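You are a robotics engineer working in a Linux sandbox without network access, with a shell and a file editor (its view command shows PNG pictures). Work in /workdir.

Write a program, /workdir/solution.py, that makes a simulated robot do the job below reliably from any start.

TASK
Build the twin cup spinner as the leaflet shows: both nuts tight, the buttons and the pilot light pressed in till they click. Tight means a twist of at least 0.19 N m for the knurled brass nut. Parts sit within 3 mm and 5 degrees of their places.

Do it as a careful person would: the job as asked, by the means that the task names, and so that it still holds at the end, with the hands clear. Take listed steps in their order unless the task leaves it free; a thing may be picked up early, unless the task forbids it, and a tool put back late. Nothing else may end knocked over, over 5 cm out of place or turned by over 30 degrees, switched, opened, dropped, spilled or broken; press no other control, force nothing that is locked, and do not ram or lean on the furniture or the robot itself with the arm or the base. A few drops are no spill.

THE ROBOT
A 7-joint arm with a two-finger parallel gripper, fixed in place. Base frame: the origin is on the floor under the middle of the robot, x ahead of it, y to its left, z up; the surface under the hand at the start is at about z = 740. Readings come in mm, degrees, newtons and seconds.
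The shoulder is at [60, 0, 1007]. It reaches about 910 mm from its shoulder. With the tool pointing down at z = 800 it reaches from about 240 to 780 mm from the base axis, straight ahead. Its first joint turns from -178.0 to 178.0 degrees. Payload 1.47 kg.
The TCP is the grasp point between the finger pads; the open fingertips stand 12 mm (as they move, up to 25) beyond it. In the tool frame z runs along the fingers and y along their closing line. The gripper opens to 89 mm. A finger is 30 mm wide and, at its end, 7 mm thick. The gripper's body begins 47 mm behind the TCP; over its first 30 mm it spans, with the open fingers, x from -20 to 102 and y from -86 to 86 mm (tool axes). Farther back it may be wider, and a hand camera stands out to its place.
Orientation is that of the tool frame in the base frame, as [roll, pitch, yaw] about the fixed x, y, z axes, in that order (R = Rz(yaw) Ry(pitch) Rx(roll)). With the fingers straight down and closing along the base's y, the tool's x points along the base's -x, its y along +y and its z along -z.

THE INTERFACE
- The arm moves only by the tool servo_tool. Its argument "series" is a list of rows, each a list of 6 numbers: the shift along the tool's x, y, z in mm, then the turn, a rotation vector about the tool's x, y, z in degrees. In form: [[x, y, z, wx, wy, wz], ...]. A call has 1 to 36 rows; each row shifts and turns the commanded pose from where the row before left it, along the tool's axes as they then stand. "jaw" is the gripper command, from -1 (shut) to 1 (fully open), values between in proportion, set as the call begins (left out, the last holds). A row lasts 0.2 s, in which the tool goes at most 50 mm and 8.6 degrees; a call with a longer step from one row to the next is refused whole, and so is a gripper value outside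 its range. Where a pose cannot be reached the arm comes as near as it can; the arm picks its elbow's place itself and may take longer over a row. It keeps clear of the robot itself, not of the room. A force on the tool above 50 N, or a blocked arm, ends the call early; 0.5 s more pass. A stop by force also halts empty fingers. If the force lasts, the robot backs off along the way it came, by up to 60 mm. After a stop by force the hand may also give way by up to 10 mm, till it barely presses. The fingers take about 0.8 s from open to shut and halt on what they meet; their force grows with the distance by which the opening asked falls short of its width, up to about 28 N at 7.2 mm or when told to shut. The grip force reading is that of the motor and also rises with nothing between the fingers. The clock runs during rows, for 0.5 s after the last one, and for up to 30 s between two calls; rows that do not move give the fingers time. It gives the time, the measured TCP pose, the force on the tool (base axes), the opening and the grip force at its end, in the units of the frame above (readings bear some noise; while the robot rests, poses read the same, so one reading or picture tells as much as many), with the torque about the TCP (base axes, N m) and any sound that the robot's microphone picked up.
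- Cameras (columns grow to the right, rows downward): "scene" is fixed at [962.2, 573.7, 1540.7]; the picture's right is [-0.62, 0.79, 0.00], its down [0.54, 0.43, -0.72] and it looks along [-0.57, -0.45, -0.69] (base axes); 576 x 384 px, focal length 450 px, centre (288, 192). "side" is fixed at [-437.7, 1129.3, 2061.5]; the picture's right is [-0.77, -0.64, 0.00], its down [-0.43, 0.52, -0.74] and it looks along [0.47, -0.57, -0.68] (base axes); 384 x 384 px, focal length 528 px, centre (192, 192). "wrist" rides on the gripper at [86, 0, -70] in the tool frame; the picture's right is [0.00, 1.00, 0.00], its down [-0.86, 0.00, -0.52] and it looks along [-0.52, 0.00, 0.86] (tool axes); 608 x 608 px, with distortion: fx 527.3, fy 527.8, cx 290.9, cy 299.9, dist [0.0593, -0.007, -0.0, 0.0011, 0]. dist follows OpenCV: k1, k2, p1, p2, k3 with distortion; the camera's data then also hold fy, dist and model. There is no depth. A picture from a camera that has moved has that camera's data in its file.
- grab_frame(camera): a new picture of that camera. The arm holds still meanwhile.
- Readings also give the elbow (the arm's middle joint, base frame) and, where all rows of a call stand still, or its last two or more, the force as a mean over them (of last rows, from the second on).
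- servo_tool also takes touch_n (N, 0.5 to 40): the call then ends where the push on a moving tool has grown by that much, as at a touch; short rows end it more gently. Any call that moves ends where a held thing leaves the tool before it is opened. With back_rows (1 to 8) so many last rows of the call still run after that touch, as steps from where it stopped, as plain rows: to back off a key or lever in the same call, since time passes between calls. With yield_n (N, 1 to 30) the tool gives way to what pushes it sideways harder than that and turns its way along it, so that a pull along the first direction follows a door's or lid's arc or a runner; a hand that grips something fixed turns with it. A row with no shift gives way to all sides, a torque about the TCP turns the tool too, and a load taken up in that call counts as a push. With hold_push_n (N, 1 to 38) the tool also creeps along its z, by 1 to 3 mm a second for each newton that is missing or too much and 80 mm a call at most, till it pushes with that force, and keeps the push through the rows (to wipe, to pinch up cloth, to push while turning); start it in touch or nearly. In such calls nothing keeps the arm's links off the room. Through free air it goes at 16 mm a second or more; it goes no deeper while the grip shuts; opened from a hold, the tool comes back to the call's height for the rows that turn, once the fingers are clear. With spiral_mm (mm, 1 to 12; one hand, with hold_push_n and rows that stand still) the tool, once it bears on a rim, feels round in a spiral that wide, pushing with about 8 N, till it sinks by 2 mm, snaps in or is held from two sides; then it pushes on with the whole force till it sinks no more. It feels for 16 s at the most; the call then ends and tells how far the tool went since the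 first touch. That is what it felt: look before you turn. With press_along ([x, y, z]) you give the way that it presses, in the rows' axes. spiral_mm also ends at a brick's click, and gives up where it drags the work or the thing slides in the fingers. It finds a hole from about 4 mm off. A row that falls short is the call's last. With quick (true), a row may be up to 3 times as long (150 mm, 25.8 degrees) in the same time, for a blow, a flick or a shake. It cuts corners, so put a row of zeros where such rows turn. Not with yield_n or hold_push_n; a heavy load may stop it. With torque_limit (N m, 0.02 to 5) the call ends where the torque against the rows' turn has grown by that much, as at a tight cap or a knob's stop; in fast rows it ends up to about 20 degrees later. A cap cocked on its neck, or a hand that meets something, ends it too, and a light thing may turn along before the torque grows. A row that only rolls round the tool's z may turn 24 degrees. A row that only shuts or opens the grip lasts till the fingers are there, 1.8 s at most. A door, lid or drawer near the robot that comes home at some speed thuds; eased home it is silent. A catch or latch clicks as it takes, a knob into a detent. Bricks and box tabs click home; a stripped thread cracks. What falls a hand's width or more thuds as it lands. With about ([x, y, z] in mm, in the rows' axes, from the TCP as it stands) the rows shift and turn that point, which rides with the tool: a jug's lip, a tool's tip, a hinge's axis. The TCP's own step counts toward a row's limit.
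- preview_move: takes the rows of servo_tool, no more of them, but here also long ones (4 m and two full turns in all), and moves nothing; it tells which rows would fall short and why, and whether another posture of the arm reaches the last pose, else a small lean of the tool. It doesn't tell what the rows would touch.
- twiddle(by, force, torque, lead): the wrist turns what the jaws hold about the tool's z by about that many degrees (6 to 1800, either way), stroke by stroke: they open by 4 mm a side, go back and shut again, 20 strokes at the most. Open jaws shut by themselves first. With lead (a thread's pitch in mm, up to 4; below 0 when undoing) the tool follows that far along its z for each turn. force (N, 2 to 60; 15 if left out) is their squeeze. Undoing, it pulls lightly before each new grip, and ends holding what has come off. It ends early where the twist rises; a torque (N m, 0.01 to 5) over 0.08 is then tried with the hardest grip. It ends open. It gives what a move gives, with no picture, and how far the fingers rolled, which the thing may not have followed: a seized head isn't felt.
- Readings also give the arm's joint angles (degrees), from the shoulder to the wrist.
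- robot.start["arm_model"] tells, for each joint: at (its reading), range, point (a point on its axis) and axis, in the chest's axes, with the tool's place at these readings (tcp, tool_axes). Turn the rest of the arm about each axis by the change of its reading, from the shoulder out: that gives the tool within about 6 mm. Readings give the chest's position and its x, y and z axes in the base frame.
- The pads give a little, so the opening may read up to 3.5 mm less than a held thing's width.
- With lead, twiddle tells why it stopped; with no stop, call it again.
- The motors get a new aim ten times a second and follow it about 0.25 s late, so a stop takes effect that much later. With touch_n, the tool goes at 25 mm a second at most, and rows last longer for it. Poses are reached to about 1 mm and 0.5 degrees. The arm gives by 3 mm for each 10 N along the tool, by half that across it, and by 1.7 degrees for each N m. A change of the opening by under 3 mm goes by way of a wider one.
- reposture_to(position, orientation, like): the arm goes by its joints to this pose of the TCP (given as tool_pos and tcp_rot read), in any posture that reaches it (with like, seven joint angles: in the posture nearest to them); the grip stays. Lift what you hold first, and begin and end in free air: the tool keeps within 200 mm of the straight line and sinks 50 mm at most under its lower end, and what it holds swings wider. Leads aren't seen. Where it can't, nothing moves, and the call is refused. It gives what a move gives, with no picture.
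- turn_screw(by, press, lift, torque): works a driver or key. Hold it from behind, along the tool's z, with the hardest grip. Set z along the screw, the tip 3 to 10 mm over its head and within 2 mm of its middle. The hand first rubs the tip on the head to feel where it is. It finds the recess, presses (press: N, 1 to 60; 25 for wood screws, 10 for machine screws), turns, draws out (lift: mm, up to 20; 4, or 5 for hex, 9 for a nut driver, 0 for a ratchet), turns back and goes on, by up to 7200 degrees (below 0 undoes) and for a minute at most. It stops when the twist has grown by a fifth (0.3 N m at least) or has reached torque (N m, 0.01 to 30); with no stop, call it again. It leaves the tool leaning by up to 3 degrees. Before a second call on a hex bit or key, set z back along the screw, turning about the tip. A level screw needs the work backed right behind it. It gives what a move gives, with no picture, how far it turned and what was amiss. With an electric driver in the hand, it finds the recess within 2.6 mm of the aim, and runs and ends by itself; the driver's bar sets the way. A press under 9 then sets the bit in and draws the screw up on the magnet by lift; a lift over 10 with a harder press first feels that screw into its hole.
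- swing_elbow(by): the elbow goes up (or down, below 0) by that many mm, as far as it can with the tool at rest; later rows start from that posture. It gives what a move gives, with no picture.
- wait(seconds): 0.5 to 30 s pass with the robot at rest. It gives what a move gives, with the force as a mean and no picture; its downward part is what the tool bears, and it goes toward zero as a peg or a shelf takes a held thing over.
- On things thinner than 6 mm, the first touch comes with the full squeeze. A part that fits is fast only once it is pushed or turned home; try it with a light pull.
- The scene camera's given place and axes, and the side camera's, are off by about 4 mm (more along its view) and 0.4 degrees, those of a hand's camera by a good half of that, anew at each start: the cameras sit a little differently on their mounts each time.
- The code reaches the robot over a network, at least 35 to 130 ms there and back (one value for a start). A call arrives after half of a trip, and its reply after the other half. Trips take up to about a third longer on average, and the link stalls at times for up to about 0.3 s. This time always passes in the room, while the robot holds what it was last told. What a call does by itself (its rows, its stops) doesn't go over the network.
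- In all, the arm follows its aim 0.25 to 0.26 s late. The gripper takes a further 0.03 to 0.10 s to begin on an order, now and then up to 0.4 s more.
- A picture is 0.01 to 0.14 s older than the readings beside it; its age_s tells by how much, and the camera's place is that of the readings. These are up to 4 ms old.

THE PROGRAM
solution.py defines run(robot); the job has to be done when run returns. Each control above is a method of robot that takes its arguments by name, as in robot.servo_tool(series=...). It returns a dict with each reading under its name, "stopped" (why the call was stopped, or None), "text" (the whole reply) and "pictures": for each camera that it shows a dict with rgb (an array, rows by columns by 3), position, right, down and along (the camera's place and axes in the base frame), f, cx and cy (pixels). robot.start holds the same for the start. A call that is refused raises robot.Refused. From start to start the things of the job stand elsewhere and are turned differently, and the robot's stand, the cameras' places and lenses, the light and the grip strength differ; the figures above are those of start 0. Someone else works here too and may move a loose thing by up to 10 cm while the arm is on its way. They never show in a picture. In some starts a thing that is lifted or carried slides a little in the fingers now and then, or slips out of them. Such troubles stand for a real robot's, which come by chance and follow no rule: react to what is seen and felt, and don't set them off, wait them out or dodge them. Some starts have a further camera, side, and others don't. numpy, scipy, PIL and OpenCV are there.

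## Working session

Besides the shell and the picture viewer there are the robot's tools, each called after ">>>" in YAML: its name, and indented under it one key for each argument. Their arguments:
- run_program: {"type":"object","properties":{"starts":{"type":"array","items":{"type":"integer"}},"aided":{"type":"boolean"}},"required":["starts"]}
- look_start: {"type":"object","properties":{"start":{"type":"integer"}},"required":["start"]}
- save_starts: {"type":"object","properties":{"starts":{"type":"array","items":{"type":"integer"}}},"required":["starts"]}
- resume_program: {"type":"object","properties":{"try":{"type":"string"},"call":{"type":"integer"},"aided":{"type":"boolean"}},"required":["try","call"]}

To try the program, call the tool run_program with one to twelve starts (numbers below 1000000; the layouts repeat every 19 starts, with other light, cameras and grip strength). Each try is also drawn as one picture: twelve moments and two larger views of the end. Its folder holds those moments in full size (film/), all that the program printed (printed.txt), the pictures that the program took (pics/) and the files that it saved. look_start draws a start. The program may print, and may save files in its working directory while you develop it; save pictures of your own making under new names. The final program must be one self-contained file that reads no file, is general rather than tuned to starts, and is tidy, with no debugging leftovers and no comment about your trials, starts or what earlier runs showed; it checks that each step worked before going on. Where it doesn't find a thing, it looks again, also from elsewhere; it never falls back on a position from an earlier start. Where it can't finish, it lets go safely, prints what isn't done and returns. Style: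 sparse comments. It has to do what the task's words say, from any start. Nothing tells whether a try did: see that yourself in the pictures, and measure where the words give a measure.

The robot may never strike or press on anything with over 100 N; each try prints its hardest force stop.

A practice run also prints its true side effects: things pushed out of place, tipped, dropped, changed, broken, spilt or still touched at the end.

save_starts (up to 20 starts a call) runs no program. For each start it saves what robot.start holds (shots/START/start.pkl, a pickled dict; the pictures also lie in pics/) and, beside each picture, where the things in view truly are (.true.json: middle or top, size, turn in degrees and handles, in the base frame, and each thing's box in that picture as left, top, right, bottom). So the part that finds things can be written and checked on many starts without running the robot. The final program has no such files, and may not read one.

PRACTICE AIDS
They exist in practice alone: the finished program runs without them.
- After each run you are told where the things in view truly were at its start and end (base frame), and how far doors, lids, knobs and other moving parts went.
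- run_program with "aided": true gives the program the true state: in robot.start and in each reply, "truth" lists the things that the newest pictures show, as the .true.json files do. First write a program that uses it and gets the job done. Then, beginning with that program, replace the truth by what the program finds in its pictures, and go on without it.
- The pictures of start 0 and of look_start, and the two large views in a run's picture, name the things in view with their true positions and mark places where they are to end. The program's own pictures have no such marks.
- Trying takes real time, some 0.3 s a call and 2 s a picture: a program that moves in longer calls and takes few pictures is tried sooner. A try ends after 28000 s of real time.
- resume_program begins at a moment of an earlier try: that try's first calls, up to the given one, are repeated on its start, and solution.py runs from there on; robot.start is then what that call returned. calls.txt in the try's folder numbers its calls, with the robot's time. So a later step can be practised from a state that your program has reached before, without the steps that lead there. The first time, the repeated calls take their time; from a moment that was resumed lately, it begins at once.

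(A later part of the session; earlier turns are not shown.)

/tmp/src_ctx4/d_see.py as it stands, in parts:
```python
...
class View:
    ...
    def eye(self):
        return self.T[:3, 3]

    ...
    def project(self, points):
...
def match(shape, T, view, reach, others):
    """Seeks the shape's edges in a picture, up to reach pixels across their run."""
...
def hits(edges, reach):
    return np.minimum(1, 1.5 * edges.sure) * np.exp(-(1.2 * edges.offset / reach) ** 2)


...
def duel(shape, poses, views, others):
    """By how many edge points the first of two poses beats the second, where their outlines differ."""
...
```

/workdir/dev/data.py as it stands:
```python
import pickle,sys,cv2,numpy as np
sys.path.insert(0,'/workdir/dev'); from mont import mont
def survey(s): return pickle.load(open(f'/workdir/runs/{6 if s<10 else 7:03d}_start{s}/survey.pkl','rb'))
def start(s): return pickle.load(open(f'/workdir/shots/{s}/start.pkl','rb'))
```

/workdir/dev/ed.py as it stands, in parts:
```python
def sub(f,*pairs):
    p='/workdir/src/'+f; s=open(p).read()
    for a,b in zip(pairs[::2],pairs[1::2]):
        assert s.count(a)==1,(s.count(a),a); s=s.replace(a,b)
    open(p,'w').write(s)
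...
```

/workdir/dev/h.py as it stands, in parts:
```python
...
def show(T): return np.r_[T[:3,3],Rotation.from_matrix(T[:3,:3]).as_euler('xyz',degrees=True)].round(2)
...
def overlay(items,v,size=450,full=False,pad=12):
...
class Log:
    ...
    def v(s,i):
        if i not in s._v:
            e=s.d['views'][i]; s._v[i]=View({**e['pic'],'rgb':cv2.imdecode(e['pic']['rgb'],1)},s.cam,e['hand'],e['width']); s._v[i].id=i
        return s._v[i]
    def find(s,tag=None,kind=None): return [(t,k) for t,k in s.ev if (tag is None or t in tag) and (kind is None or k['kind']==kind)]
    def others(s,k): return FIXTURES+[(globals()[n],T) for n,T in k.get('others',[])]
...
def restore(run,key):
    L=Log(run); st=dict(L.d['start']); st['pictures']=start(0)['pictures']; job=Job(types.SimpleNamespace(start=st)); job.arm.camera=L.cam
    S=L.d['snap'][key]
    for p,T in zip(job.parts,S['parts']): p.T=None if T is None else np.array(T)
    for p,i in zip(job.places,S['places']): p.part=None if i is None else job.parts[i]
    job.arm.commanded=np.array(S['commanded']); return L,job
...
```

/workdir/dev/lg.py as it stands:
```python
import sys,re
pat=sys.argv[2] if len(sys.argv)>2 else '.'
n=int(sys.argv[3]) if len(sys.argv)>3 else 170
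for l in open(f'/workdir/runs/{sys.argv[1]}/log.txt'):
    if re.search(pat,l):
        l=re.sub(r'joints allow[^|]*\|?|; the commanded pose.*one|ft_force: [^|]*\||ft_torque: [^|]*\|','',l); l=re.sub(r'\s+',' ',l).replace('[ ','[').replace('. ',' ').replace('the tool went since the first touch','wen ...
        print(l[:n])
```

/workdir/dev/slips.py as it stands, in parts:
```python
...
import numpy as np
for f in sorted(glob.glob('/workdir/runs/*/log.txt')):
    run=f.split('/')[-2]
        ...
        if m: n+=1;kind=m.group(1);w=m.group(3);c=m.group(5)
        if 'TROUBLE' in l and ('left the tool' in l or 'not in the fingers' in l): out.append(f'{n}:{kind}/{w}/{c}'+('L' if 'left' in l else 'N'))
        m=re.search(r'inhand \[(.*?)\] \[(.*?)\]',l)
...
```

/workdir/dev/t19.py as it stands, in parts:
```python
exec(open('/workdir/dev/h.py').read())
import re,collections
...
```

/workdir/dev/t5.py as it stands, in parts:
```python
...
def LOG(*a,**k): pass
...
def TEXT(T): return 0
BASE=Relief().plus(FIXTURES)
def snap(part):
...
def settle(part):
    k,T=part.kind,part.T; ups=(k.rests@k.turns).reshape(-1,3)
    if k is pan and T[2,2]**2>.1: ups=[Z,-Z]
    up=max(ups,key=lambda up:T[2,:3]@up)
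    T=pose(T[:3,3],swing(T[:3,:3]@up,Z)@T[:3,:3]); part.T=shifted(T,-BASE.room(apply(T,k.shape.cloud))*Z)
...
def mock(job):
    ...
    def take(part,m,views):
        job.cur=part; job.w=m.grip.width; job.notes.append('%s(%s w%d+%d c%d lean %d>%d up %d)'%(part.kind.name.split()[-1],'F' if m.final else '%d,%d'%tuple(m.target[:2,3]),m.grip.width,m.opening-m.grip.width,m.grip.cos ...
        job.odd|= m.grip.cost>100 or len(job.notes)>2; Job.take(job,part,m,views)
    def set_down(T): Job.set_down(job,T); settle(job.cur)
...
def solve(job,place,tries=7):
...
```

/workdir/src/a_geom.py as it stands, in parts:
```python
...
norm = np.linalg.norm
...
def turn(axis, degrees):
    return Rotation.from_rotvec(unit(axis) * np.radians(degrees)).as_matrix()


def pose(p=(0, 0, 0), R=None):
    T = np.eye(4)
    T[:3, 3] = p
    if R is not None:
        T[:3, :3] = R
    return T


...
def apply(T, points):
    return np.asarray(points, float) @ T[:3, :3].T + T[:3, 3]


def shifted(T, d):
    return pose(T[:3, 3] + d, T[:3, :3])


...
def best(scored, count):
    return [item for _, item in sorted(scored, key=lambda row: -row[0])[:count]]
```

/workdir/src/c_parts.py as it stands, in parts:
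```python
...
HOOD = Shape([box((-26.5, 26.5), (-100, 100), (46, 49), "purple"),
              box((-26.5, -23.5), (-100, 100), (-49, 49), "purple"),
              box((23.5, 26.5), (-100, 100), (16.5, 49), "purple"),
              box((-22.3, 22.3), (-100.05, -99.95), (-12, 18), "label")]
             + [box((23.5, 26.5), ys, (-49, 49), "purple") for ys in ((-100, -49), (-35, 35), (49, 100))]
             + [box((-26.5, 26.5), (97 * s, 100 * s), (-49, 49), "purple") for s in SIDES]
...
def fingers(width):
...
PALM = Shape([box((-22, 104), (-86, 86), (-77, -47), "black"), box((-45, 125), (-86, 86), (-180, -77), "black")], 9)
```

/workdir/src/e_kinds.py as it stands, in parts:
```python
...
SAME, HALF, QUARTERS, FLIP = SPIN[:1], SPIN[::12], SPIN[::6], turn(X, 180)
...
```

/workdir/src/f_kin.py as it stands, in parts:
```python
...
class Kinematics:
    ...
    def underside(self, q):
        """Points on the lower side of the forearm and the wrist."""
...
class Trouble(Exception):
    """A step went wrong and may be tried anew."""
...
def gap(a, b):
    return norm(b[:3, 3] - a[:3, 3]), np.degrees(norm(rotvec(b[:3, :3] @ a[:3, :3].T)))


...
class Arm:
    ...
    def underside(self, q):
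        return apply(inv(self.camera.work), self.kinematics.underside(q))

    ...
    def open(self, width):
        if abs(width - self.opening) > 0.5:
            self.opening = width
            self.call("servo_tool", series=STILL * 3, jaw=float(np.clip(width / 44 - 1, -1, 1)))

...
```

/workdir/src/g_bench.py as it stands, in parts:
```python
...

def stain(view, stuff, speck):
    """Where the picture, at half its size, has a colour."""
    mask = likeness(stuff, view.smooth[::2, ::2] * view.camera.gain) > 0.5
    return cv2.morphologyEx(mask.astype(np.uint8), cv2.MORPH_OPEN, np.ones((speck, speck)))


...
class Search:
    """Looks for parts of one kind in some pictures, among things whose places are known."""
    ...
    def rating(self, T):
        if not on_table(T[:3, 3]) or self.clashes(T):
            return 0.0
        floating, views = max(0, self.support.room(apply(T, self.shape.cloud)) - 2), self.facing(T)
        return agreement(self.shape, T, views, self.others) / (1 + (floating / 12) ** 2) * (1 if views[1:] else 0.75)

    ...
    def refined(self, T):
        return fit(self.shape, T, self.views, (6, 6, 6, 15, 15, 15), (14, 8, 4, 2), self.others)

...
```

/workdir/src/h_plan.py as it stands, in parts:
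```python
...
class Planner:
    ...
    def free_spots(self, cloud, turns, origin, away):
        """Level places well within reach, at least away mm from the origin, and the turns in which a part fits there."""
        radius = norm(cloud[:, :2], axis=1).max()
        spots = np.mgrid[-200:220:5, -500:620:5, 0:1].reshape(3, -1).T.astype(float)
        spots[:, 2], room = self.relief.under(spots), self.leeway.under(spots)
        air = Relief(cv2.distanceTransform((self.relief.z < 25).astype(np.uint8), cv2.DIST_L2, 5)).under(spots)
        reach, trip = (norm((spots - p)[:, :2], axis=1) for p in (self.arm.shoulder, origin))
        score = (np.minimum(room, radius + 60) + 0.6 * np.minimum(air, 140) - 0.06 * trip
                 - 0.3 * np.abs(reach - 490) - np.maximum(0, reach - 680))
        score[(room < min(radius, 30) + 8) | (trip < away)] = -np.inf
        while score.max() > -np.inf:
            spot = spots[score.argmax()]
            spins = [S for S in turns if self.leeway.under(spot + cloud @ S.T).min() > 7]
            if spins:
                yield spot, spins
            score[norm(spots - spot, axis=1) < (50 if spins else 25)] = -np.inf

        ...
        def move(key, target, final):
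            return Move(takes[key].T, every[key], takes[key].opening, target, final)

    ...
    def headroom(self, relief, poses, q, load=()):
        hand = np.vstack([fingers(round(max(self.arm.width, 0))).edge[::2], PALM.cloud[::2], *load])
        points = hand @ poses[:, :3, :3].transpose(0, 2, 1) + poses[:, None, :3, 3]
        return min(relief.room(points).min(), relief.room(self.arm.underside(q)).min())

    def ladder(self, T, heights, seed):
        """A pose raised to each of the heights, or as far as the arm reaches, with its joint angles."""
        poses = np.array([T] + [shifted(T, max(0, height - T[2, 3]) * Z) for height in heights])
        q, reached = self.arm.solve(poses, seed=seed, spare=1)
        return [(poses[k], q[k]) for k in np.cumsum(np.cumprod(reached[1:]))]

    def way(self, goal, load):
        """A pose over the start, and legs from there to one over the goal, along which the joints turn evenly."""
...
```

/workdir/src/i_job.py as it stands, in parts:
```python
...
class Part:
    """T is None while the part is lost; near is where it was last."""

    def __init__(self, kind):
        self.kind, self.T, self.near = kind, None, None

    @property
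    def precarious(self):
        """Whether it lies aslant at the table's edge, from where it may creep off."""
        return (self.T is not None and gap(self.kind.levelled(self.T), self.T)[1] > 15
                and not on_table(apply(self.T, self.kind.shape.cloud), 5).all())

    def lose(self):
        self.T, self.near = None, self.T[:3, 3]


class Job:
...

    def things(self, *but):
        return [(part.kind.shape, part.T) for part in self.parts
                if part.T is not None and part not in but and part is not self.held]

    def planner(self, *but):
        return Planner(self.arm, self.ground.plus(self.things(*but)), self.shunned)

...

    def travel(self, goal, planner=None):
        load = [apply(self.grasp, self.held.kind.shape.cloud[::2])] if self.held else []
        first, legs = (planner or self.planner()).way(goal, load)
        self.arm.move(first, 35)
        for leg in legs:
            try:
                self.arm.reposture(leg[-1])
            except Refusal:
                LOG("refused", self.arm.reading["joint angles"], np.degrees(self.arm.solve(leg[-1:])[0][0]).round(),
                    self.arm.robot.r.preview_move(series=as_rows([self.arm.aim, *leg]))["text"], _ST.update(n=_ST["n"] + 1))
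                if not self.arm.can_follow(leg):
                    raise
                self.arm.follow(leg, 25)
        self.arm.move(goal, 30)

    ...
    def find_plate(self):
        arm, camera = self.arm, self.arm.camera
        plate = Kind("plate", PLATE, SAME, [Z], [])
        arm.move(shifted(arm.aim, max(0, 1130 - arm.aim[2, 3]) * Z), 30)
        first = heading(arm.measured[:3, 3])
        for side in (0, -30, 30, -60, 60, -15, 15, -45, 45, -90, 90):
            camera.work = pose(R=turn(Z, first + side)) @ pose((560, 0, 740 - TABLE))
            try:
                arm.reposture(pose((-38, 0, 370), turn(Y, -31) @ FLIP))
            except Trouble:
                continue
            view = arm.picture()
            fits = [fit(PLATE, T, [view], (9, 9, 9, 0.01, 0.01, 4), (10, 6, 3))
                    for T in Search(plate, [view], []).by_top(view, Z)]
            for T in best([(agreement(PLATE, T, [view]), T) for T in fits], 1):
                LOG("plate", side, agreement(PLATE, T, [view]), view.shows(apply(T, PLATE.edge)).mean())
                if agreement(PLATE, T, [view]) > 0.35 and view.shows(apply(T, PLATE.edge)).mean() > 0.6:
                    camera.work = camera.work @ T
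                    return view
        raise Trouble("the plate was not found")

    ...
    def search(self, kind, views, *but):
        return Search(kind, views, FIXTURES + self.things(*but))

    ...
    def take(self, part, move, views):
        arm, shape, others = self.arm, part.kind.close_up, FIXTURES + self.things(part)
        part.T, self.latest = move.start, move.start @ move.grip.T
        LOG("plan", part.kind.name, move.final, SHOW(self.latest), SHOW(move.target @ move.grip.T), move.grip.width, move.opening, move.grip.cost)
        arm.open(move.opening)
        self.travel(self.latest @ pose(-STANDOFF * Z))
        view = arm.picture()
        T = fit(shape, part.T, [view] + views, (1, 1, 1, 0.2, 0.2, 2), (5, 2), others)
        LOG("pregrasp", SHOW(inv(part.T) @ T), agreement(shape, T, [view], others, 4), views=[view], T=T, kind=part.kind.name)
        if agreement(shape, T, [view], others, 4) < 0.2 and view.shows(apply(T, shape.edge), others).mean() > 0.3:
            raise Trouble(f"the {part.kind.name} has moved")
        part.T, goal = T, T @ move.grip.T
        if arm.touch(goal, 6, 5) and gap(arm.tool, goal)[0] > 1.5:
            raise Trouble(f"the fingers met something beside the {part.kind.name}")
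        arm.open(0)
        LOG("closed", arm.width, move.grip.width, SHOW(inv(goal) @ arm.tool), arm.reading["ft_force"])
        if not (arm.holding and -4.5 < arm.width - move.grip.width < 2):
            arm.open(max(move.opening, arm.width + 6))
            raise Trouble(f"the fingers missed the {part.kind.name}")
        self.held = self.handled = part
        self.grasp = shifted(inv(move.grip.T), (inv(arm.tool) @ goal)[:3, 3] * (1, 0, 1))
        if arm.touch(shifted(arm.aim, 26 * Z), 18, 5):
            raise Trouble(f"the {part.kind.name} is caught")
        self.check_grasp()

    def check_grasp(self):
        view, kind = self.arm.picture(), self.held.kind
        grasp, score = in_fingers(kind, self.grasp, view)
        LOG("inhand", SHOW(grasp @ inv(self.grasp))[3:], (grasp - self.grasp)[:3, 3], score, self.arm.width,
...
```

View /workdir/runs/020_start40/film.png

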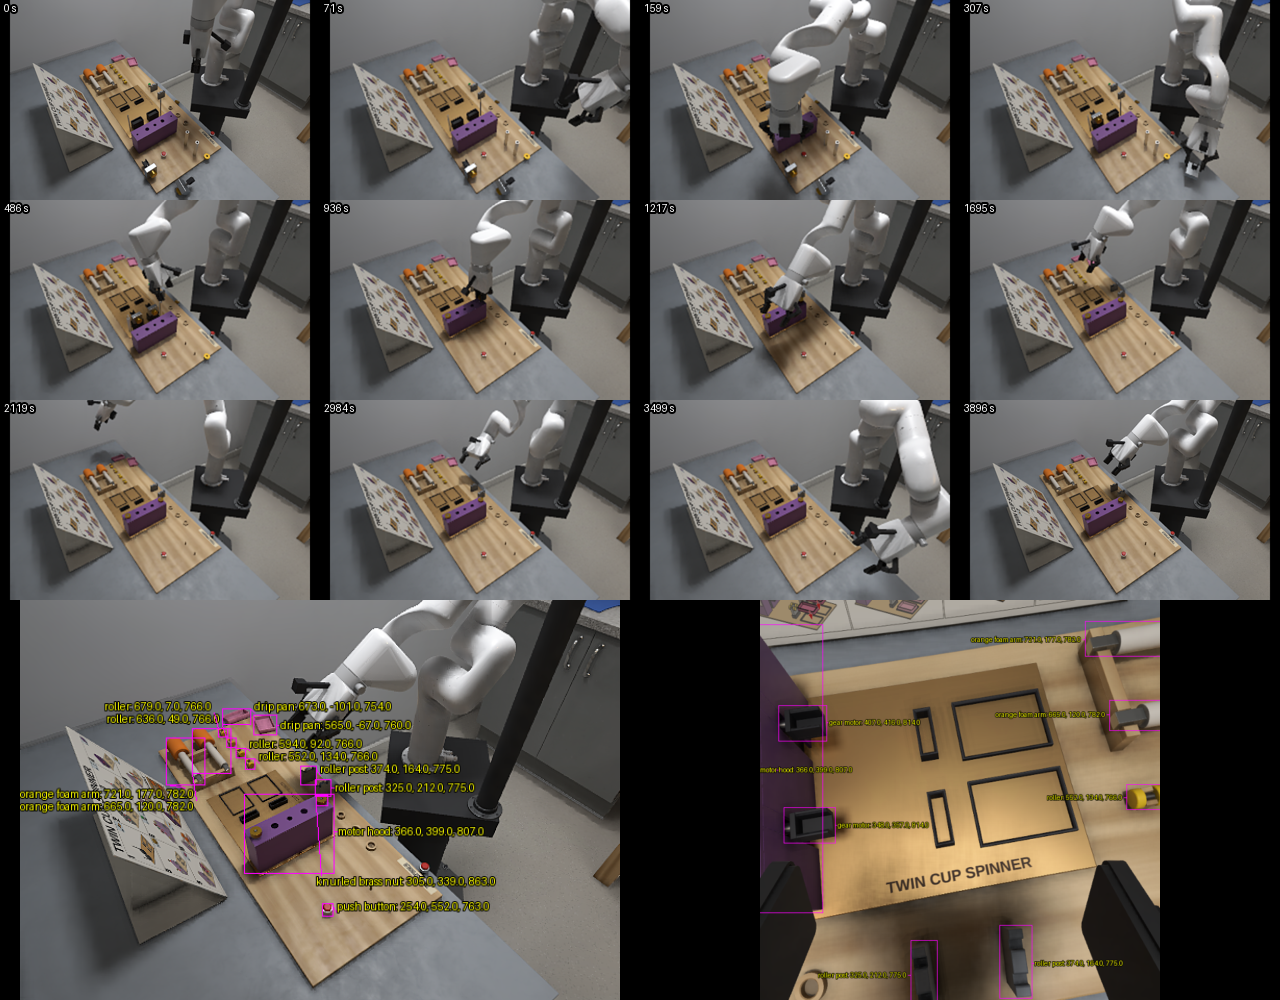

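```bash
cd /workdir && cat > dev/falls.py <<'EOF'
import glob,re,sys
exec(open('/workdir/dev/h.py').read())
num=lambda s:np.array(re.findall(r'-?[\d.]+(?:e[-+]\d+)?',s),float)
for f in sorted(glob.glob('/workdir/runs/*/log.txt')):
    run=f.split('/')[-2]
    if int(run[:3])<int(sys.argv[1]): continue
    ls=open(f,errors='ignore').read().split('\n'); calls={int(l.split()[0]):(float(l.split()[1]),l.split()[3]) for l in open(f.replace('log.txt','calls.txt')) if l[0].isdigit()}
    for i,l in enumerate(ls):
        m=re.search(r'\] plan ([a-z ]+) (True|False) \[(.*?)\] \[(.*?)\]',l)
        if m: kind=m.group(1); a,b=num(m.group(3)),num(m.group(4))
        real='TROUBLE' in l and 'left the tool' in l
        if real or (len(sys.argv)>2 and ' DROP ' in l):
            n=int(l[1:].split('|')[0]); end=None
            for k in ls[i+1:i+30]:
                m=re.search(r'\] inspect '+kind+r' \[(.*?)\] ([\d.]+)',k)
                if m and float(m.group(2))>.38: end=num(m.group(1)); break
                if 'not found' in k: break
            at=num(l.split('[')[-1])[:3].round().astype(int) if not real else '%s %.1fs'%(calls[n][1][:5],calls[n][0]-calls[n-1][0])
            print(run[1:].replace('start',''),kind.split()[-1],a[:3].round().astype(int),'>',b[:3].round().astype(int),at,'end',None if end is None else end.round().astype(int))
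EOF
python3 dev/falls.py 12 | sed 's/  */ /g'
```

```text
13_11 hood [ 10 218 92] > [ 0 124 99] repos 1.1s end [ 11 220 49 0 0 -90]
13_11 nut [145 297 20] > [-142 -223 29] servo 2.5s end [149 296 -2 4 -32 175]
13_11 nut [-141 -233 29] > [-142 -223 29] repos 1.1s end [-143 -223 7 180 0 -178]
14_1 motor [-78 528 44] > [-42 103 92] servo 3.5s end [-55 618 11 90 0 165]
14_1 pan [-135 -340 29] > [ 42 -86 35] wait 1.6s end [ -20 -251 16 -20 0 -80]
15_19 motor [-156 468 44] > [-42 103 92] repos 2.8s end [ 12 235 31 -90 -34 -13]
15_19 motor [ 5 242 55] > [-162 537 43] repos 0.7s end [-49 222 31 90 -34 -55]
15_28 motor [ 90 303 68] > [ 18 118 104] servo 1.0s end [-27 24 44 118 -50 149]
15_28 motor [-146 457 57] > [ 60 118 105] repos 1.6s end [ -6 5 44 9 -90 -88]
15_28 motor [-169 -489 28] > [ 42 104 85] repos 1.8s end None
15_30 motor [ 54 403 51] > [-148 -225 51] servo 3.9s end [ 39 470 11 -90 0 67]
15_30 motor [-162 -120 55] > [-182 -138 55] repos 0.7s end [-151 -155 26 0 0 21]
15_30 nut [-148 -224 27] > [-122 -230 30] servo 1.0s end [-160 -160 12 -180 -90 -154]
15_33 motor [-54 469 46] > [-155 374 58] repos 3.1s end [-71 462 14 0 0 36]
15_33 arm [ 15 -250 47] > [-42 21 81] wait 1.6s end [ 12 -289 32 -94 -8 -170]
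15_34 tube [ 66 296 31] > [-143 499 19] servo 2.0s end [-80 380 47 0 0 0]
15_34 button [ 93 353 32] > [-20 267 32] servo 2.1s end [ 132 397 11 -180 -90 126]
18_25 motor [-143 459 33] > [-169 521 24] wait 1.5s end [-133 514 20 90 -34 81]
18_25 motor [-162 490 28] > [-42 104 85] wait 1.5s end [-98 309 23 90 0 98]
18_25 motor [-60 234 59] > [-42 107 95] repos 1.7s end [ 7 278 23 90 0 128]
18_25 pan [-187 -434 26] > [-42 -86 35] servo 1.1s end [-42 -86 14 0 0 90]
18_29 light [-139 -96 33] > [ 1 123 130] servo 2.6s end [-140 -96 10 8 4 1]
18_29 button [-156 412 33] > [-37 123 130] repos 2.2s end [-56 252 11 7 -2 76]
18_33 motor [-160 366 59] > [ 42 107 95] servo 2.6s end [-161 365 26 0 0 -119]
20_40 motor [116 335 59] > [ 42 107 95] repos 1.2s end [115 334 26 0 0 -90]
20_40 nut [-223 88 20] > [-134 -248 33] repos 2.5s end [-137 -116 7 0 0 148]
20_53 motor [171 339 43] > [ 42 103 92] repos 2.1s end [ 195 368 26 45 -90 -134]
20_53 nut [ 92 436 21] > [-147 300 30] repos 1.1s end [242 454 0 0 -90 -95]
20_54 hood [-100 551 79] > [-152 562 92] repos 1.9s end [-103 568 36 -180 0 176]
```

```bash
cd /workdir && python3 dev/falls.py 12 x | sed 's/  */ /g' > /tmp/falls.txt; wc -l /tmp/falls.txt; python3 - <<'EOF'
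import re,numpy as np
for l in open('/tmp/falls.txt'):
    g=re.findall(r'\[(.*?)\]',l)
    if 'None' in l: print(l.strip()); continue
    if len(g)==4:
        a,b=(np.array(x.split(),float) for x in g[2:])
        if np.linalg.norm(a[:2]-b[:2])>35: print(l.strip())
EOF
grep -c SKIPPED runs/015*/log.txt;  grep SKIPPED runs/015*/log.txt | cut -c6-80
```

```text
150 /tmp/falls.txt
15_19 roller [ -55 -195 32] > [ 44 -12 63] [ 21 -132 85] end [ -6 -166 10 -180 -90 9]
15_19 arm [ 15 -248 50] > [42 21 84] [ 36 -221 127] end [ 46 -160 42 -27 -73 123]
15_28 post [-160 20 46] > [-155 -500 33] [-161 21 51] end None
15_28 motor [-28 31 47] > [-155 -500 32] [-25 25 94] end [-139 477 14 0 0 127]
15_28 motor [-169 -489 28] > [ 42 104 85] repos 1.8s end None
15_28 button [-140 300 33] > [-37 124 130] [-138 301 68] end [-172 329 10 180 0 172]
15_30 tube [-136 -250 96] > [-84 124 102] [ -76 -107 117] end [-131 -95 10 165 -85 -166]
15_30 pan [-187 -391 29] > [ 42 -86 35] [ -8 -213 90] end [ -46 -204 18 159 -1 -58]
15_31 hood [ 20 239 92] > [ 0 124 99] [ 9 157 185] end None
15_33 tube [-80 380 96] > [-185 180 96] [-92 316 172] end None
15_33 nut [-137 55 30] > [-175 -255 30] [-147 -179 76] end [-135 318 7 0 0 2]
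15_33 post [-160 20 45] > [ 42 -12 51] [-160 20 49] end [-160 -50 23 0 0 90]
15_33 roller [ -55 -195 32] > [ 53 -12 65] [ 13 -112 67] end [ 60 -110 15 -75 -82 -2]
15_33 arm [ 15 -248 47] > [42 21 81] [ 13 -287 126] end [ 95 -285 30 -90 3 180]
15_34 motor [171 338 43] > [ 42 103 92] [171 342 109] end [-15 459 14 0 0 -87]
15_34 tube [-80 320 96] > [ 84 124 102] [ 43 199 171] end [ 70 332 7 87 -83 -8]
15_34 post [-160 20 45] > [ 42 -12 51] [-160 21 48] end [-160 -50 23 0 0 90]
15_37 motor [ 84 353 59] > [ 42 107 95] [ 86 274 166] end [-91 482 14 0 0 126]
15_37 tube [-80 320 96] > [ 84 124 102] [-81 320 139] end [-80 380 47 0 0 0]
18_22 nut [160 310 23] > [ 0 293 36] [ 48 301 32] end [ -35 403 12 -140 -90 0]
18_22 button [-222 168 21] > [ 44 126 130] [-217 167 27] end [-215 123 -2 180 0 -113]
18_22 post [-160 20 44] > [ 42 -12 51] [-63 12 75] end [-114 54 9 92 -77 180]
18_22 roller [ -53 -195 32] > [ 44 -12 63] [ 46 -55 85] end [ 59 -167 9 90 -75 4]
18_25 nut [-221 145 18] > [-130 -284 31] [-211 145 56] end [ 19 446 -5 0 0 -38]
18_25 button [ 57 302 33] > [ 39 124 130] [ 63 207 154] end [ 64 252 11 0 0 79]
18_27 light [-226 -9 18] > [-141 300 30] [-224 -9 25] end None
18_27 post [-160 20 45] > [ 42 -12 51] [-32 10 76] end [-160 -50 23 0 0 90]
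18_29 motor [149 311 35] > [ 65 284 47] [188 299 71] end [198 395 11 -90 0 61]
18_33 hood [ 20 233 93] > [ 0 124 99] [ 19 233 74] end None
18_33 nut [-137 55 29] > [ 84 124 133] [ 34 112 137] end [-144 205 7 0 0 5]
18_34 motor [172 339 43] > [ 42 103 92] [172 342 93] end [329 416 12 90 0 16]
18_34 tube [-80 320 95] > [ 84 124 102] [ 43 201 173] end [-80 380 47 0 0 -3]
18_34 hood [ 10 218 93] > [ 0 124 99] [ 8 185 185] end [ 6 263 26 -162 -90 73]
18_35 nut [-236 145 19] > [ 8 297 29] [-221 141 28] end None
18_37 motor [ 84 353 59] > [ 42 107 95] [ 86 273 166] end [168 317 12 -77 23 38]
18_37 button [ 6 413 33] > [-37 124 130] [ 4 412 37] end [-49 487 0 -14 -65 -37]
runs/015_start19/log.txt:0
runs/015_start21/log.txt:0
runs/015_start28/log.txt:4
runs/015_start30/log.txt:2
runs/015_start31/log.txt:5
runs/015_start33/log.txt:4
runs/015_start34/log.txt:4
runs/015_start37/log.txt:2
015_start28/log.txt:[553|1230s] SKIPPED motor 
015_start28/log.txt:[726|1602s] SKIPPED motor 
015_start28/log.txt:[1602|3202s] SKIPPED foam arm 
015_start28/log.txt:[1602|3202s] SKIPPED foam arm 
015_start30/log.txt:[595|1088s] SKIPPED motor 
015_start30/log.txt:[1938|3055s] SKIPPED foam arm 
015_start31/log.txt:[546|1061s] SKIPPED hood 
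015_start31/log.txt:[922|1790s] SKIPPED nut 
015_start31/log.txt:[922|1790s] SKIPPED pilot light 
015_start31/log.txt:[922|1790s] SKIPPED button 
015_start31/log.txt:[922|1790s] SKIPPED button 
015_start33/log.txt:[393|830s] SKIPPED spacer tube 
015_start33/log.txt:[435|1039s] SKIPPED spacer tube 
015_start33/log.txt:[696|1369s] SKIPPED nut 
015_start33/log.txt:[743|1464s] SKIPPED nut 
015_start34/log.txt:[198|489s] SKIPPED motor 
015_start34/log.txt:[400|763s] SKIPPED spacer tube 
015_start34/log.txt:[443|962s] SKIPPED spacer tube 
015_start34/log.txt:[1465|2438s] SKIPPED foam arm 
015_start37/log.txt:[362|815s] SKIPPED spacer tube 
015_start37/log.txt:[400|1054s] SKIPPED spacer tube 
```

```bash
cd /workdir && cat > dev/t22.py <<'EOF'
import sys; A=sys.argv[1:]; sys.argv=['x']
exec(open('/workdir/dev/t5.py').read())
L,job=restore('020_start53',206); mock(job); sh=job.arm.shoulder
for lean in (0,15,30,45,60,70):
    rs=np.arange(650,1000,5); P=[pose(sh*(1,1,0),turn(Z,29))@pose((r,0,2),turn(Y,-lean)@FLIP)@pose(-18*Z) for r in rs]
    q,ok=job.arm.solve(P); k=np.flatnonzero(ok)[-1]; print(lean,rs[k],np.degrees(q[k]).round(),job.arm.underside(q[k:k+1])[0,:,2].min(),apply(P[k],PALM.cloud)[:,2].min(),apply(P[k],fingers(30).cloud)[:,2].min())
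EOF
export OMP_NUM_THREADS=1; python3 dev/t22.py
```

```text
0 720 [74. 71.  0. 37.  0. 72. -0.] 138.00000229026978 67.0 -4.760680566564485
15 785 [74. 73.  0. 38.  0. 54. -0.] 131.2533158955049 59.091159716533966 -8.412601639073056
30 840 [74. 78.  0. 36.  0. 36. -0.] 111.47303223958863 47.291651245988504 -11.354921117516614
45 875 [74. 84.  0. 35.  0. 16. -0.] 73.50805876667732 32.40559159102153 -13.38712479185207
60 885 [74. 90.  0. 35. -0. -5.  0.] 6.591638575878164 10.528856829700274 -14.370721340048824
70 875 [ 74.  94.  -0.  37.   0. -20.   0.] -40.83830319867627 -7.794254319427342 -14.407678248144073
```

```bash
cd /workdir && python3 - <<'EOF'
exec(open('dev/ed.py').read())
sub('h_plan.py',
'''    def ladder(self, T, heights, seed):
''','''    def inland(self, load):
        """The pose nearest to the middle of the bench that a load can go to straight and low."""
        start, ends = self.arm.aim, []
        for yaw in (0, -25, 25, -50, 50):
            poses = np.linspace(start, shifted(start, turn(Z, yaw) @ to_middle(start[:3, 3])), 16)
            for T, q, reached in zip(poses, *self.arm.solve(poses, seed=self.arm.joints)):
                if not reached or q[5] < np.radians(15) or self.headroom(self.near, T[None], q[None], load) < 8:
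                    break
                ends.append((-norm(to_middle(T[:3, 3])) - 0.4 * gap(start, T)[0], T))
        return best(ends, 1)[0] if ends else start

    def ladder(self, T, heights, seed):
''',
'''                 - 0.3 * np.abs(reach - 490) - np.maximum(0, reach - 680))
''','''                 - 0.3 * np.abs(reach - 490) - np.maximum(0, reach - 680) - 0.25 * norm(to_middle(spots), axis=1))
''')
sub('g_bench.py',
'''def stain(view''','''def to_middle(p):
    """The shortest step to the middle of the bench, from where a fallen part will hardly roll off or out of reach."""
    return np.clip(p, (-90, -320, -np.inf), (-20, 360, np.inf)) - p


def stain(view''')
sub('i_job.py',
'''    def travel(self, goal, planner=None):
        load = [apply(self.grasp, self.held.kind.shape.cloud[::2])] if self.held else []
        first, legs = (planner or self.planner()).way(goal, load)
''','''    def travel(self, goal, planner=None):
        first, legs = (planner or self.planner()).way(goal, self.load)
''',
'''    def things(self, *but):
''','''    @property
    def load(self):
        return [apply(self.grasp, self.held.kind.shape.cloud[::2])] if self.held else []

    def things(self, *but):
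''',
'''            raise Trouble(f"the {part.kind.name} is caught")
        self.check_grasp()
''','''            raise Trouble(f"the {part.kind.name} is caught")
        self.check_grasp()
        if gap(move.start, move.target)[0] > 150:
            LOG("inland", (self.planner().inland(self.load) - arm.aim)[:2, 3])
            arm.move(self.planner().inland(self.load), 25)
''')
EOF
sed -i 's/^        job.odd|= m.grip.cost>100 or len(job.notes)>2; Job.take(job,part,m,views)/        job.odd|= m.grip.cost>100 or len(job.notes)>2; Job.take(job,part,m,views); INL.append((part.kind.name,norm(to_middle(m.start[:3,3])),norm(to_middle(arm.aim[:3,3]))))/; s/^BASE=Relief/INL=[]\nBASE=Relief/' dev/t5.py
cat >> dev/t5.py <<'EOF'
  for k in dict.fromkeys(r[0] for r in INL): print(k,np.mean([r[1:] for r in INL if r[0]==k],0),end='; ')
  print(len(INL))
EOF
export OMP_NUM_THREADS=1 OPENBLAS_NUM_THREADS=1; (python3 dev/t5.py 0 1 2 3 4 5 6 7 8 9 > /tmp/a.txt 2>&1 & python3 dev/t5.py 10 11 12 13 14 15 16 17 18 > /tmp/b.txt 2>&1; wait); cut -c1-230 /tmp/a.txt /tmp/b.txt
```

```text
Still running in the background as job /tmp/bash_jobs.1000/7a37104e9be8 (pid 7763).
```

```bash
cd /workdir && python3 dev/lg.py 020_start53 '.' 260 | grep -v PRINT | awk -F'[][|]' '$2>=300 && $2<=540' | cut -c1-250; python3 dev/lg.py 020_start54 '.' 200 | grep -B5 -A4 'TROUBLE the fingers met' | grep -v PRINT
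```

```text
[304|928s] inhand [-0.1 -0.6 -0.2] [-0.53 -0.05 0.52] 0.64 46.00 [80] 
[310|955s] lower [-0.5 0.15 -0.78] [0.4, -0.2, 0.9] True 
[314|964s] placed motor [-0.36 0.1 -0.2 ] [0.43 0.77] 0.61 [81] 
[314|964s] ==== place 2 spacer tube robot time 501.90 [26.1, 29.2, 2.9, 109.2, 57.3, 77.2, -138.8] 
[322|978s] inspect spacer tube [-79.9 319.8 46.9 0 0 1.2] 0.80 99.00 [82, 83] 
[322|983s] plan spacer tube True [-79.9 319.8 96 -180 0 31.2] [84 124 102.1 180 0 15 ] 14 32.00 0.00 
[326|995s] pregrasp [-0 -0.2 0.1 -0 0 -0 ] 0.79 [84] 
[328|1003s] closed 14.00 14 [0.4 0.1 -0.2 0 0.2 -0 ] [-0.7, -0.2, -1.1] 
[331|1013s] inhand [0 -0.2 0 ] [-0.17 -0.04 -0.37] 0.75 14.00 [85] 
[335|1026s] inhand [-0.1 -0 -0 ] [0.06 0.02 -0.06] 0.77 13.50 [86] 
[351|1094s] lower [0.69 -0.51 0.38] [0.1, -0.5, 0.5] True 
[355|1103s] placed spacer tube [0.72 -0.65 0.74] [1.22 0.09] 0.83 [87] 
[355|1103s] ==== place 3 spacer tube robot time 565.90 [54.1, 37.1, 1.7, 75.1, -1.0, 67.6, -3.9] 
[363|1116s] inspect spacer tube [-80.3 379.9 47.5 -0 0 0.1] 0.70 99.00 [88, 89] 
[363|1121s] plan spacer tube True [-80.3 379.9 96.6 180 0 45.1] [-84 124 102.1 180 0 -0 ] 14 32.00 0.00 
[367|1132s] pregrasp [-0.1 0 -0.2 0 -0.1 0 ] 0.69 [90] 
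[369|1140s] closed 13.90 14 [0.1 -0.5 0 0 -0.2 0.1] [-0.4, 0.2, 0.5] 
[372|1148s] inhand [-0.3 0.1 0 ] [0.36 0.08 -0.05] 0.71 13.90 [91] 
[376|1159s] inhand [0 -0.1 0 ] [0.12 -0.03 -0.15] 0.82 13.90 [92] 
[389|1218s] lower [-0.12 0.37 0.53] [-0.2, 0.8, 0.2] True 
[393|1225s] placed spacer tube [-0.29 0.32 0.51] [0.67 0.08] 0.78 [93] 
[393|1225s] ==== place 4 hood robot time 630.90 [58.5, 5.6, 0.5, 121.1, 0.4, 53.4, 13.7] 
[400|1238s] inspect hood [10.1 216.1 48.6 0 2.4 90 ] 0.78 103.51 [94, 95] 
[400|1240s] plan hood True [10.1 217.9 92.8 -177.6 -0 -180 ] [0 124 99.2 180 0 0 ] 53 71.00 0.00 
[404|1249s] pregrasp [-0.1 0.1 -0.2 0.1 0.1 -0 ] 0.91 [96] 
[406|1256s] closed 53.70 53 [1 0.5 -1.1 -0 -0.1 -0.1] [0.3, 0.9, -0.2] 
[409|1266s] inhand [-0.7 -0.1 0.2] [-0.14 0.07 -0.11] 0.77 53.70 [97] 
[413|1285s] inhand [-0.2 -0 0 ] [-0.03 0.13 0.02] 0.60 53.70 [98] 
[422|1314s] leant [1.23 -0.51 59.91] mean force: [0.02, -1.72, 3.93] | width: 53.7 | 
[423|1351s] spiral [-0.75 -2.21 60.01] mean force: [0.46, -0.6, 4.45] | width: 53.7 | went: [-0.1, -2.5, 0.1] 
[429|1366s] inhand [-0.2 0 -0.1] [-0.32 0.15 0.15] 0.62 53.70 [99] 
[440|1395s] leant [1.97 1.25 60.26] mean force: [-0.04, -1.61, 3.72] | width: 53.7 | 
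[441|1439s] spiral [0.98 4.22 60.26] mean force: [0.43, -0.66, 4.45] | width: 53.7 | went: [-2.6, 1.3, 0.4] 
[447|1456s] inhand [-0.2 0 -0 ] [-0.03 0.14 0.06] 0.64 53.70 [100] 
[450|1479s] leant [1.99 -1.94 59.8 ] mean force: [0.25, -1.5, 3.61] | width: 53.7 | 
[451|1526s] spiral [1.78 -1.73 60.3 ] mean force: [0.08, 0.12, 4.44] | width: 53.1 | went: [-0.3, 0.0, 0.5] 
[452|1532s] TROUBLE the hood did not go in 
[466|1566s] inspect hood [9.3 214.7 48 -0 0 -89.9] 0.83 35.83 [101, 102] 
[481|1587s] board [-0 0.3 -0 0 -0 0 ] 0.81 0.78 
[481|1588s] ==== place 4 hood robot time 831.00 [41.3, 23.1, 2.1, 83.4, -0.8, 73.4, -27.8] 
[487|1599s] inspect hood [9.2 214.3 48.6 -0 0 -89.9] 0.77 63.73 [107, 108] 
[487|1599s] plan hood True [9.2 214.3 92.9 180 -0 -179.9] [0 124 99.2 -180 0 -180 ] 53 71.00 0.00 
[491|1608s] pregrasp [-0.2 0 -0.2 -0.1 0 0 ] 0.92 [109] 
[493|1615s] closed 53.00 53 [0.6 -1.3 0 0 0 0 ] [0.8, -0.9, -0.3] 
[496|1626s] inhand [-0.1 0.1 -0 ] [-0.82 0.01 5.37] 0.88 53.00 [110] 
[500|1640s] inhand [-0 0 0.] [-0.04 -0.01 0.04] 0.83 53.00 [111] 
[520|1688s] lower [0.46 -0.71 -0.02] [-0.6, -1.0, 0.2] True 
[524|1692s] placed hood [0.74 -0.63 -0.09] [0.98 0.12] 0.79 [112] 
[524|1692s] ==== place 5 nut robot time 904.70 [53.7, 19.7, 3.7, 101.7, -1.6, 58.4, -167.0] 
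[533|1706s] inspect nut [11.9 363 7.1 -0 0 33.2] 0.76 13.00 [113, 114] 
[533|1708s] plan nut True [11.9 363 28.5 180 0 33.2] [84 124 132.5 180 0 15 ] 25.20 43.20 0.00 
[537|1715s] pregrasp [0 -0.1 -0.1 0 -0 0 ] 0.88 [115] 
[539|1721s] closed 24.90 25.20 [0.2 0.8 -0.9 -0.2 -0.2 0.1] [-0.4, 0.0, -0.3] 
[579|2066s] press 16 [0.23 0.36 0.72] width: 0.1 | heard: snap | stopped in row 20: the force on the tool changed by as much as was asked; the commanded pose now lies on the row's line, as far along a
[580|2068s] ==== place 8 button robot time 1245.20 [33.9, -1.9, -17.8, 124.8, -0.7, 57.0, 0.6] 
[587|2074s] inspect button [-61.1 185.3 11 -0 -0 -3.5] 0.79 99.00 [106, 107] 
[587|2077s] plan button True [-60.8 190.3 33 180 0 86.5] [43.6 124.7 129.7 180 0 15 ] 21 39.00 5.00 
[592|2083s] pregrasp [-0 -0 0.1 0 -0 -0 ] 0.88 [108] 
[593|2085s] TROUBLE the fingers met something beside the button 
[609|2101s] board [-0.1 -0.1 0 0 -0 0.1] 0.82 0.81 
[609|2102s] ==== place 8 button robot time 1289.40 [24.1, -44.5, 1.9, 168.1, -59.8, 46.2, 99.5] 
[616|2109s] inspect button [-61.1 185 10.5 -0 -0 -91.4] 0.78 99.00 [113, 114] 
[616|2114s] plan button True [-61 190 32.6 -180 0 88.6] [43.6 124.7 129.7 180 0 15 ] 21 39.00 5.00 
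```

```bash
cd /workdir && cat > dev/t23.py <<'EOF'
exec(open('/workdir/dev/h.py').read())
L=Log('020_start53'); t,k=[e for e in L.find(('inspect',),'hood')][0]; vs=[L.v(i) for i in k['views']]
print(show(k['T0']),show(k['T']))
S=Search(hood,vs,L.others(k))
Ts=[S.refined(k['T']@pose(R=R)) for R in [np.eye(3),turn(Z,180)]]+[S.refined(k['T0']),S.refined(pose((9.5,218,48.6),turn(Z,-90)))]
for T in Ts: print(show(T),S.rating(T),duel(HOOD,(T,k['T']),vs,S.others))
cv2.imwrite('pics/a.png',np.vstack([np.hstack([overlay([(HOOD,T)],v,full=True,size=560) for v in vs]) for T in Ts[:1]]))
EOF
export OMP_NUM_THREADS=1; python3 dev/t23.py; python3 dev/lg.py 020_start53 'spot hood' 200
```

```text
[ 10.24 218.19  48.39  -0.05   0.33 -90.08] [ 10.08 216.08  48.62   0.03   2.42  90.02]
[ 10.08 215.93  48.62   0.02   2.61  90.03] 0.773758700932908 -0.25902058128701305
[ 10.06 218.11  48.65  -0.07  -0.02 -89.99] 0.7747095478037713 28.93099597024753
[ 10.06 217.65  48.63  -0.07  -0.6  -90.  ] 0.7530029187048094 14.164929633953744
[ 10.06 217.89  48.64  -0.07  -0.31 -89.99] 0.7683066953773486 23.26569745662118
[70|154s] spot hood [((0.7), [10.0, 218.0, 48.0])] 
```

View /workdir/pics/a.png

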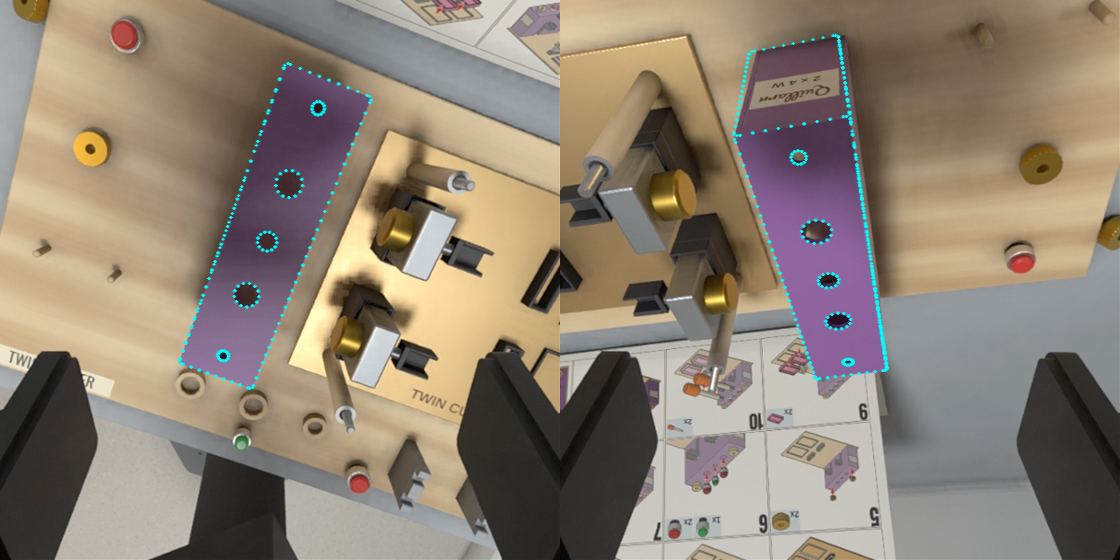

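```bash
cd /workdir && cat /tmp/bash_jobs.1000/7a37104e9be8/stdout; cat >> dev/t23.py <<'EOF'
print()
r=Search.refined
def rf(s,T):
    T=r(s,T); print('   ',show(T),round(s.rating(T),2)); return T
Search.refined=rf
S=Search(hood,vs,L.others(k)); T,sc,lead=S.settle(k['T0']); print(show(T),sc,lead)
EOF
export OMP_NUM_THREADS=1; python3 dev/t23.py | tail -n +6
```

```text
0
1
2
3
   nut [152 314   0] tilt 89: nut(-10,290 w25+10 c15 lean 21>15 up 90) nut(-10,290 w25+18 c15 lean 15>60 up 15) nut(F w25+18 c0 lean 0>0 up 0) 8s
4
5
6
   motor [185 282  14] tilt 0: hood(-130,-285 w53+18 c0 lean 0>0 up 0) motor(-60,235 w46+18 c0 lean 30>30 up 0) motor(F w46+18 c16 lean 15>15 up 0) 3s
7
8
   pilot light [-224   -9   -4] tilt 90: light(-140,300 w17+18 c0 lean 0>0 up 90) light(-140,300 w17+18 c9 lean 60>15 up 15) light(F w17+18 c0 lean 0>0 up 0) 15s
9
motor [112.31  50.58]; spacer tube [10.05 10.05]; hood [38.27 26.9 ]; nut [74.52 19.93]; pilot light [69.2  29.55]; button [76.76 15.03]; roller post [70.04 38.54]; roller [13.8  0. ]; drip pan [98.48 20.52]; foam arm [75.12 68.45
10
   motor [188 299  14] tilt 0: hood(-130,535 w53+18 c0 lean 0>0 up 0) motor(30,255 w27+10 c130 lean 30>30 up 0) motor(F w46+18 c16 lean 15>15 up 0) 7s
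   nut [ 93 430  -1] tilt 50: nut(-140,300 w25+18 c135 lean 26>60 up 0) nut(F w25+18 c0 lean 0>0 up 0) 4s
11
   motor [-106  452   14] tilt 180: motor(-130,-225 w20+18 c70 lean 45>45 up 90) motor(-130,-225 w52+18 c60 lean 30>60 up 90) motor(F w46+18 c5 lean 30>60 up 0) 2s
   nut [148 297   3] tilt 0: nut(-130,-225 w25+18 c10 lean 45>45 up 0) nut(F w25+18 c5 lean 15>15 up 0) WIND WIND 4s
12
13
   hood [173 340  46] tilt 5: hood(20,320 w53+18 c120 lean 55>60 up 0) hood(F w53+18 c0 lean 0>0 up 0) 1s
14
   nut [-137   55    7] tilt 0: nut(-70,245 w25+18 c5 lean 0>0 up 0) nut(F w25+18 c5 lean 15>15 up 0) WIND WIND 5s
15
16
   hood [-116  507   15] tilt 90: hood(-100,550 w3+18 c172 lean 15>15 up 90) hood(0,270 w3+18 c120 lean 60>30 up 180) hood(0,270 w53+18 c40 lean 45>45 up 90) hood(F w53+18 c5 lean 45>45 up 0) 3s
17
   motor [161 328  20] tilt 18: motor(-130,-285 w20+18 c60 lean 27>45 up 0) motor(-145,300 w46+18 c0 lean 15>15 up 0) motor(F w46+18 c16 lean 15>15 up 0) 2s
   button [-185  468   -2] tilt 180: button(-140,300 w21+18 c9 lean 60>15 up 105) button(-140,300 w21+18 c130 lean 60>30 up 0) button(F w21+18 c0 lean 0>0 up 0) 13s
18
hood [72.95 51.57]; motor [93.18 33.66]; spacer tube [10.08 10.08]; nut [84.06 26.98]; pilot light [88.56 22.9 ]; button [63.72 22.31]; roller post [70.04 35.34]; roller [13.8  0. ]; drip pan [93.98 11.35]; foam arm [75.17 74.02];

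    [ 10.06 217.65  48.63  -0.07  -0.6  -90.  ] 0.75
    [ 10.06 217.79  48.64  -0.07  -0.42 -90.  ] 0.76
    [ 10.08 215.92  48.62   0.03   2.61  90.03] 0.77
    [  10.41  218.07   48.65 -179.93   -0.07  -90.  ] 0.37
    [ 10.38 218.09  48.67 179.94   0.06  90.01] 0.43
    [ 10.08 216.08  48.62   0.03   2.42  90.02] 0.78
    [ 10.04 216.44  48.63  -0.07  -2.13 -90.03] 0.73
    [ 10.38 218.07  48.65 179.95   0.08  90.02] 0.43
    [  10.41  218.06   48.64 -179.92   -0.08  -89.99] 0.38
[ 10.08 216.08  48.62   0.03   2.42  90.02] 0.7788409679084799 103.50686340539198
```

```bash
cd /workdir && cat >> dev/t23.py <<'EOF'
P=(T,r(S,T@pose(R=turn(Z,180)))); ims=[]
for view in vs:
    both=[match(HOOD,T,view,3,S.others) for T in P]
    a,b=(view.project(apply(T,e.points)) for T,e in zip(P,both)); span=0.8*HOOD.pitch*view.focal[0]/norm(P[0][:3,3]-view.eye)
    im=view.rgb[:,:,::-1].copy()
    for sign,e,apart,uv in ((1,both[0],b-a[:,None],a),(-1,both[1],a-b[:,None],b)):
        sh=((np.abs(apart@e.normal[...,None])[...,0]<2)&(norm(apart,axis=2)<span+2)).any(1)
        print(sign,len(uv),(~sh).sum(),(hits(e,3)-0.3*e.worth**.5)[~sh].sum())
        for u in uv[~sh]: cv2.circle(im,tuple(u.astype(int)),1,(0,255,0) if sign>0 else (0,0,255),-1)
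    ims.append(im)
cv2.imwrite('pics/a.png',np.hstack(ims)[:450])
EOF
export OMP_NUM_THREADS=1; python3 dev/t23.py | tail -n 4
```

```text
1 336 0 0.0
-1 377 0 0.0
1 616 59 -12.62802017179311
-1 574 154 16.30297579845442
```

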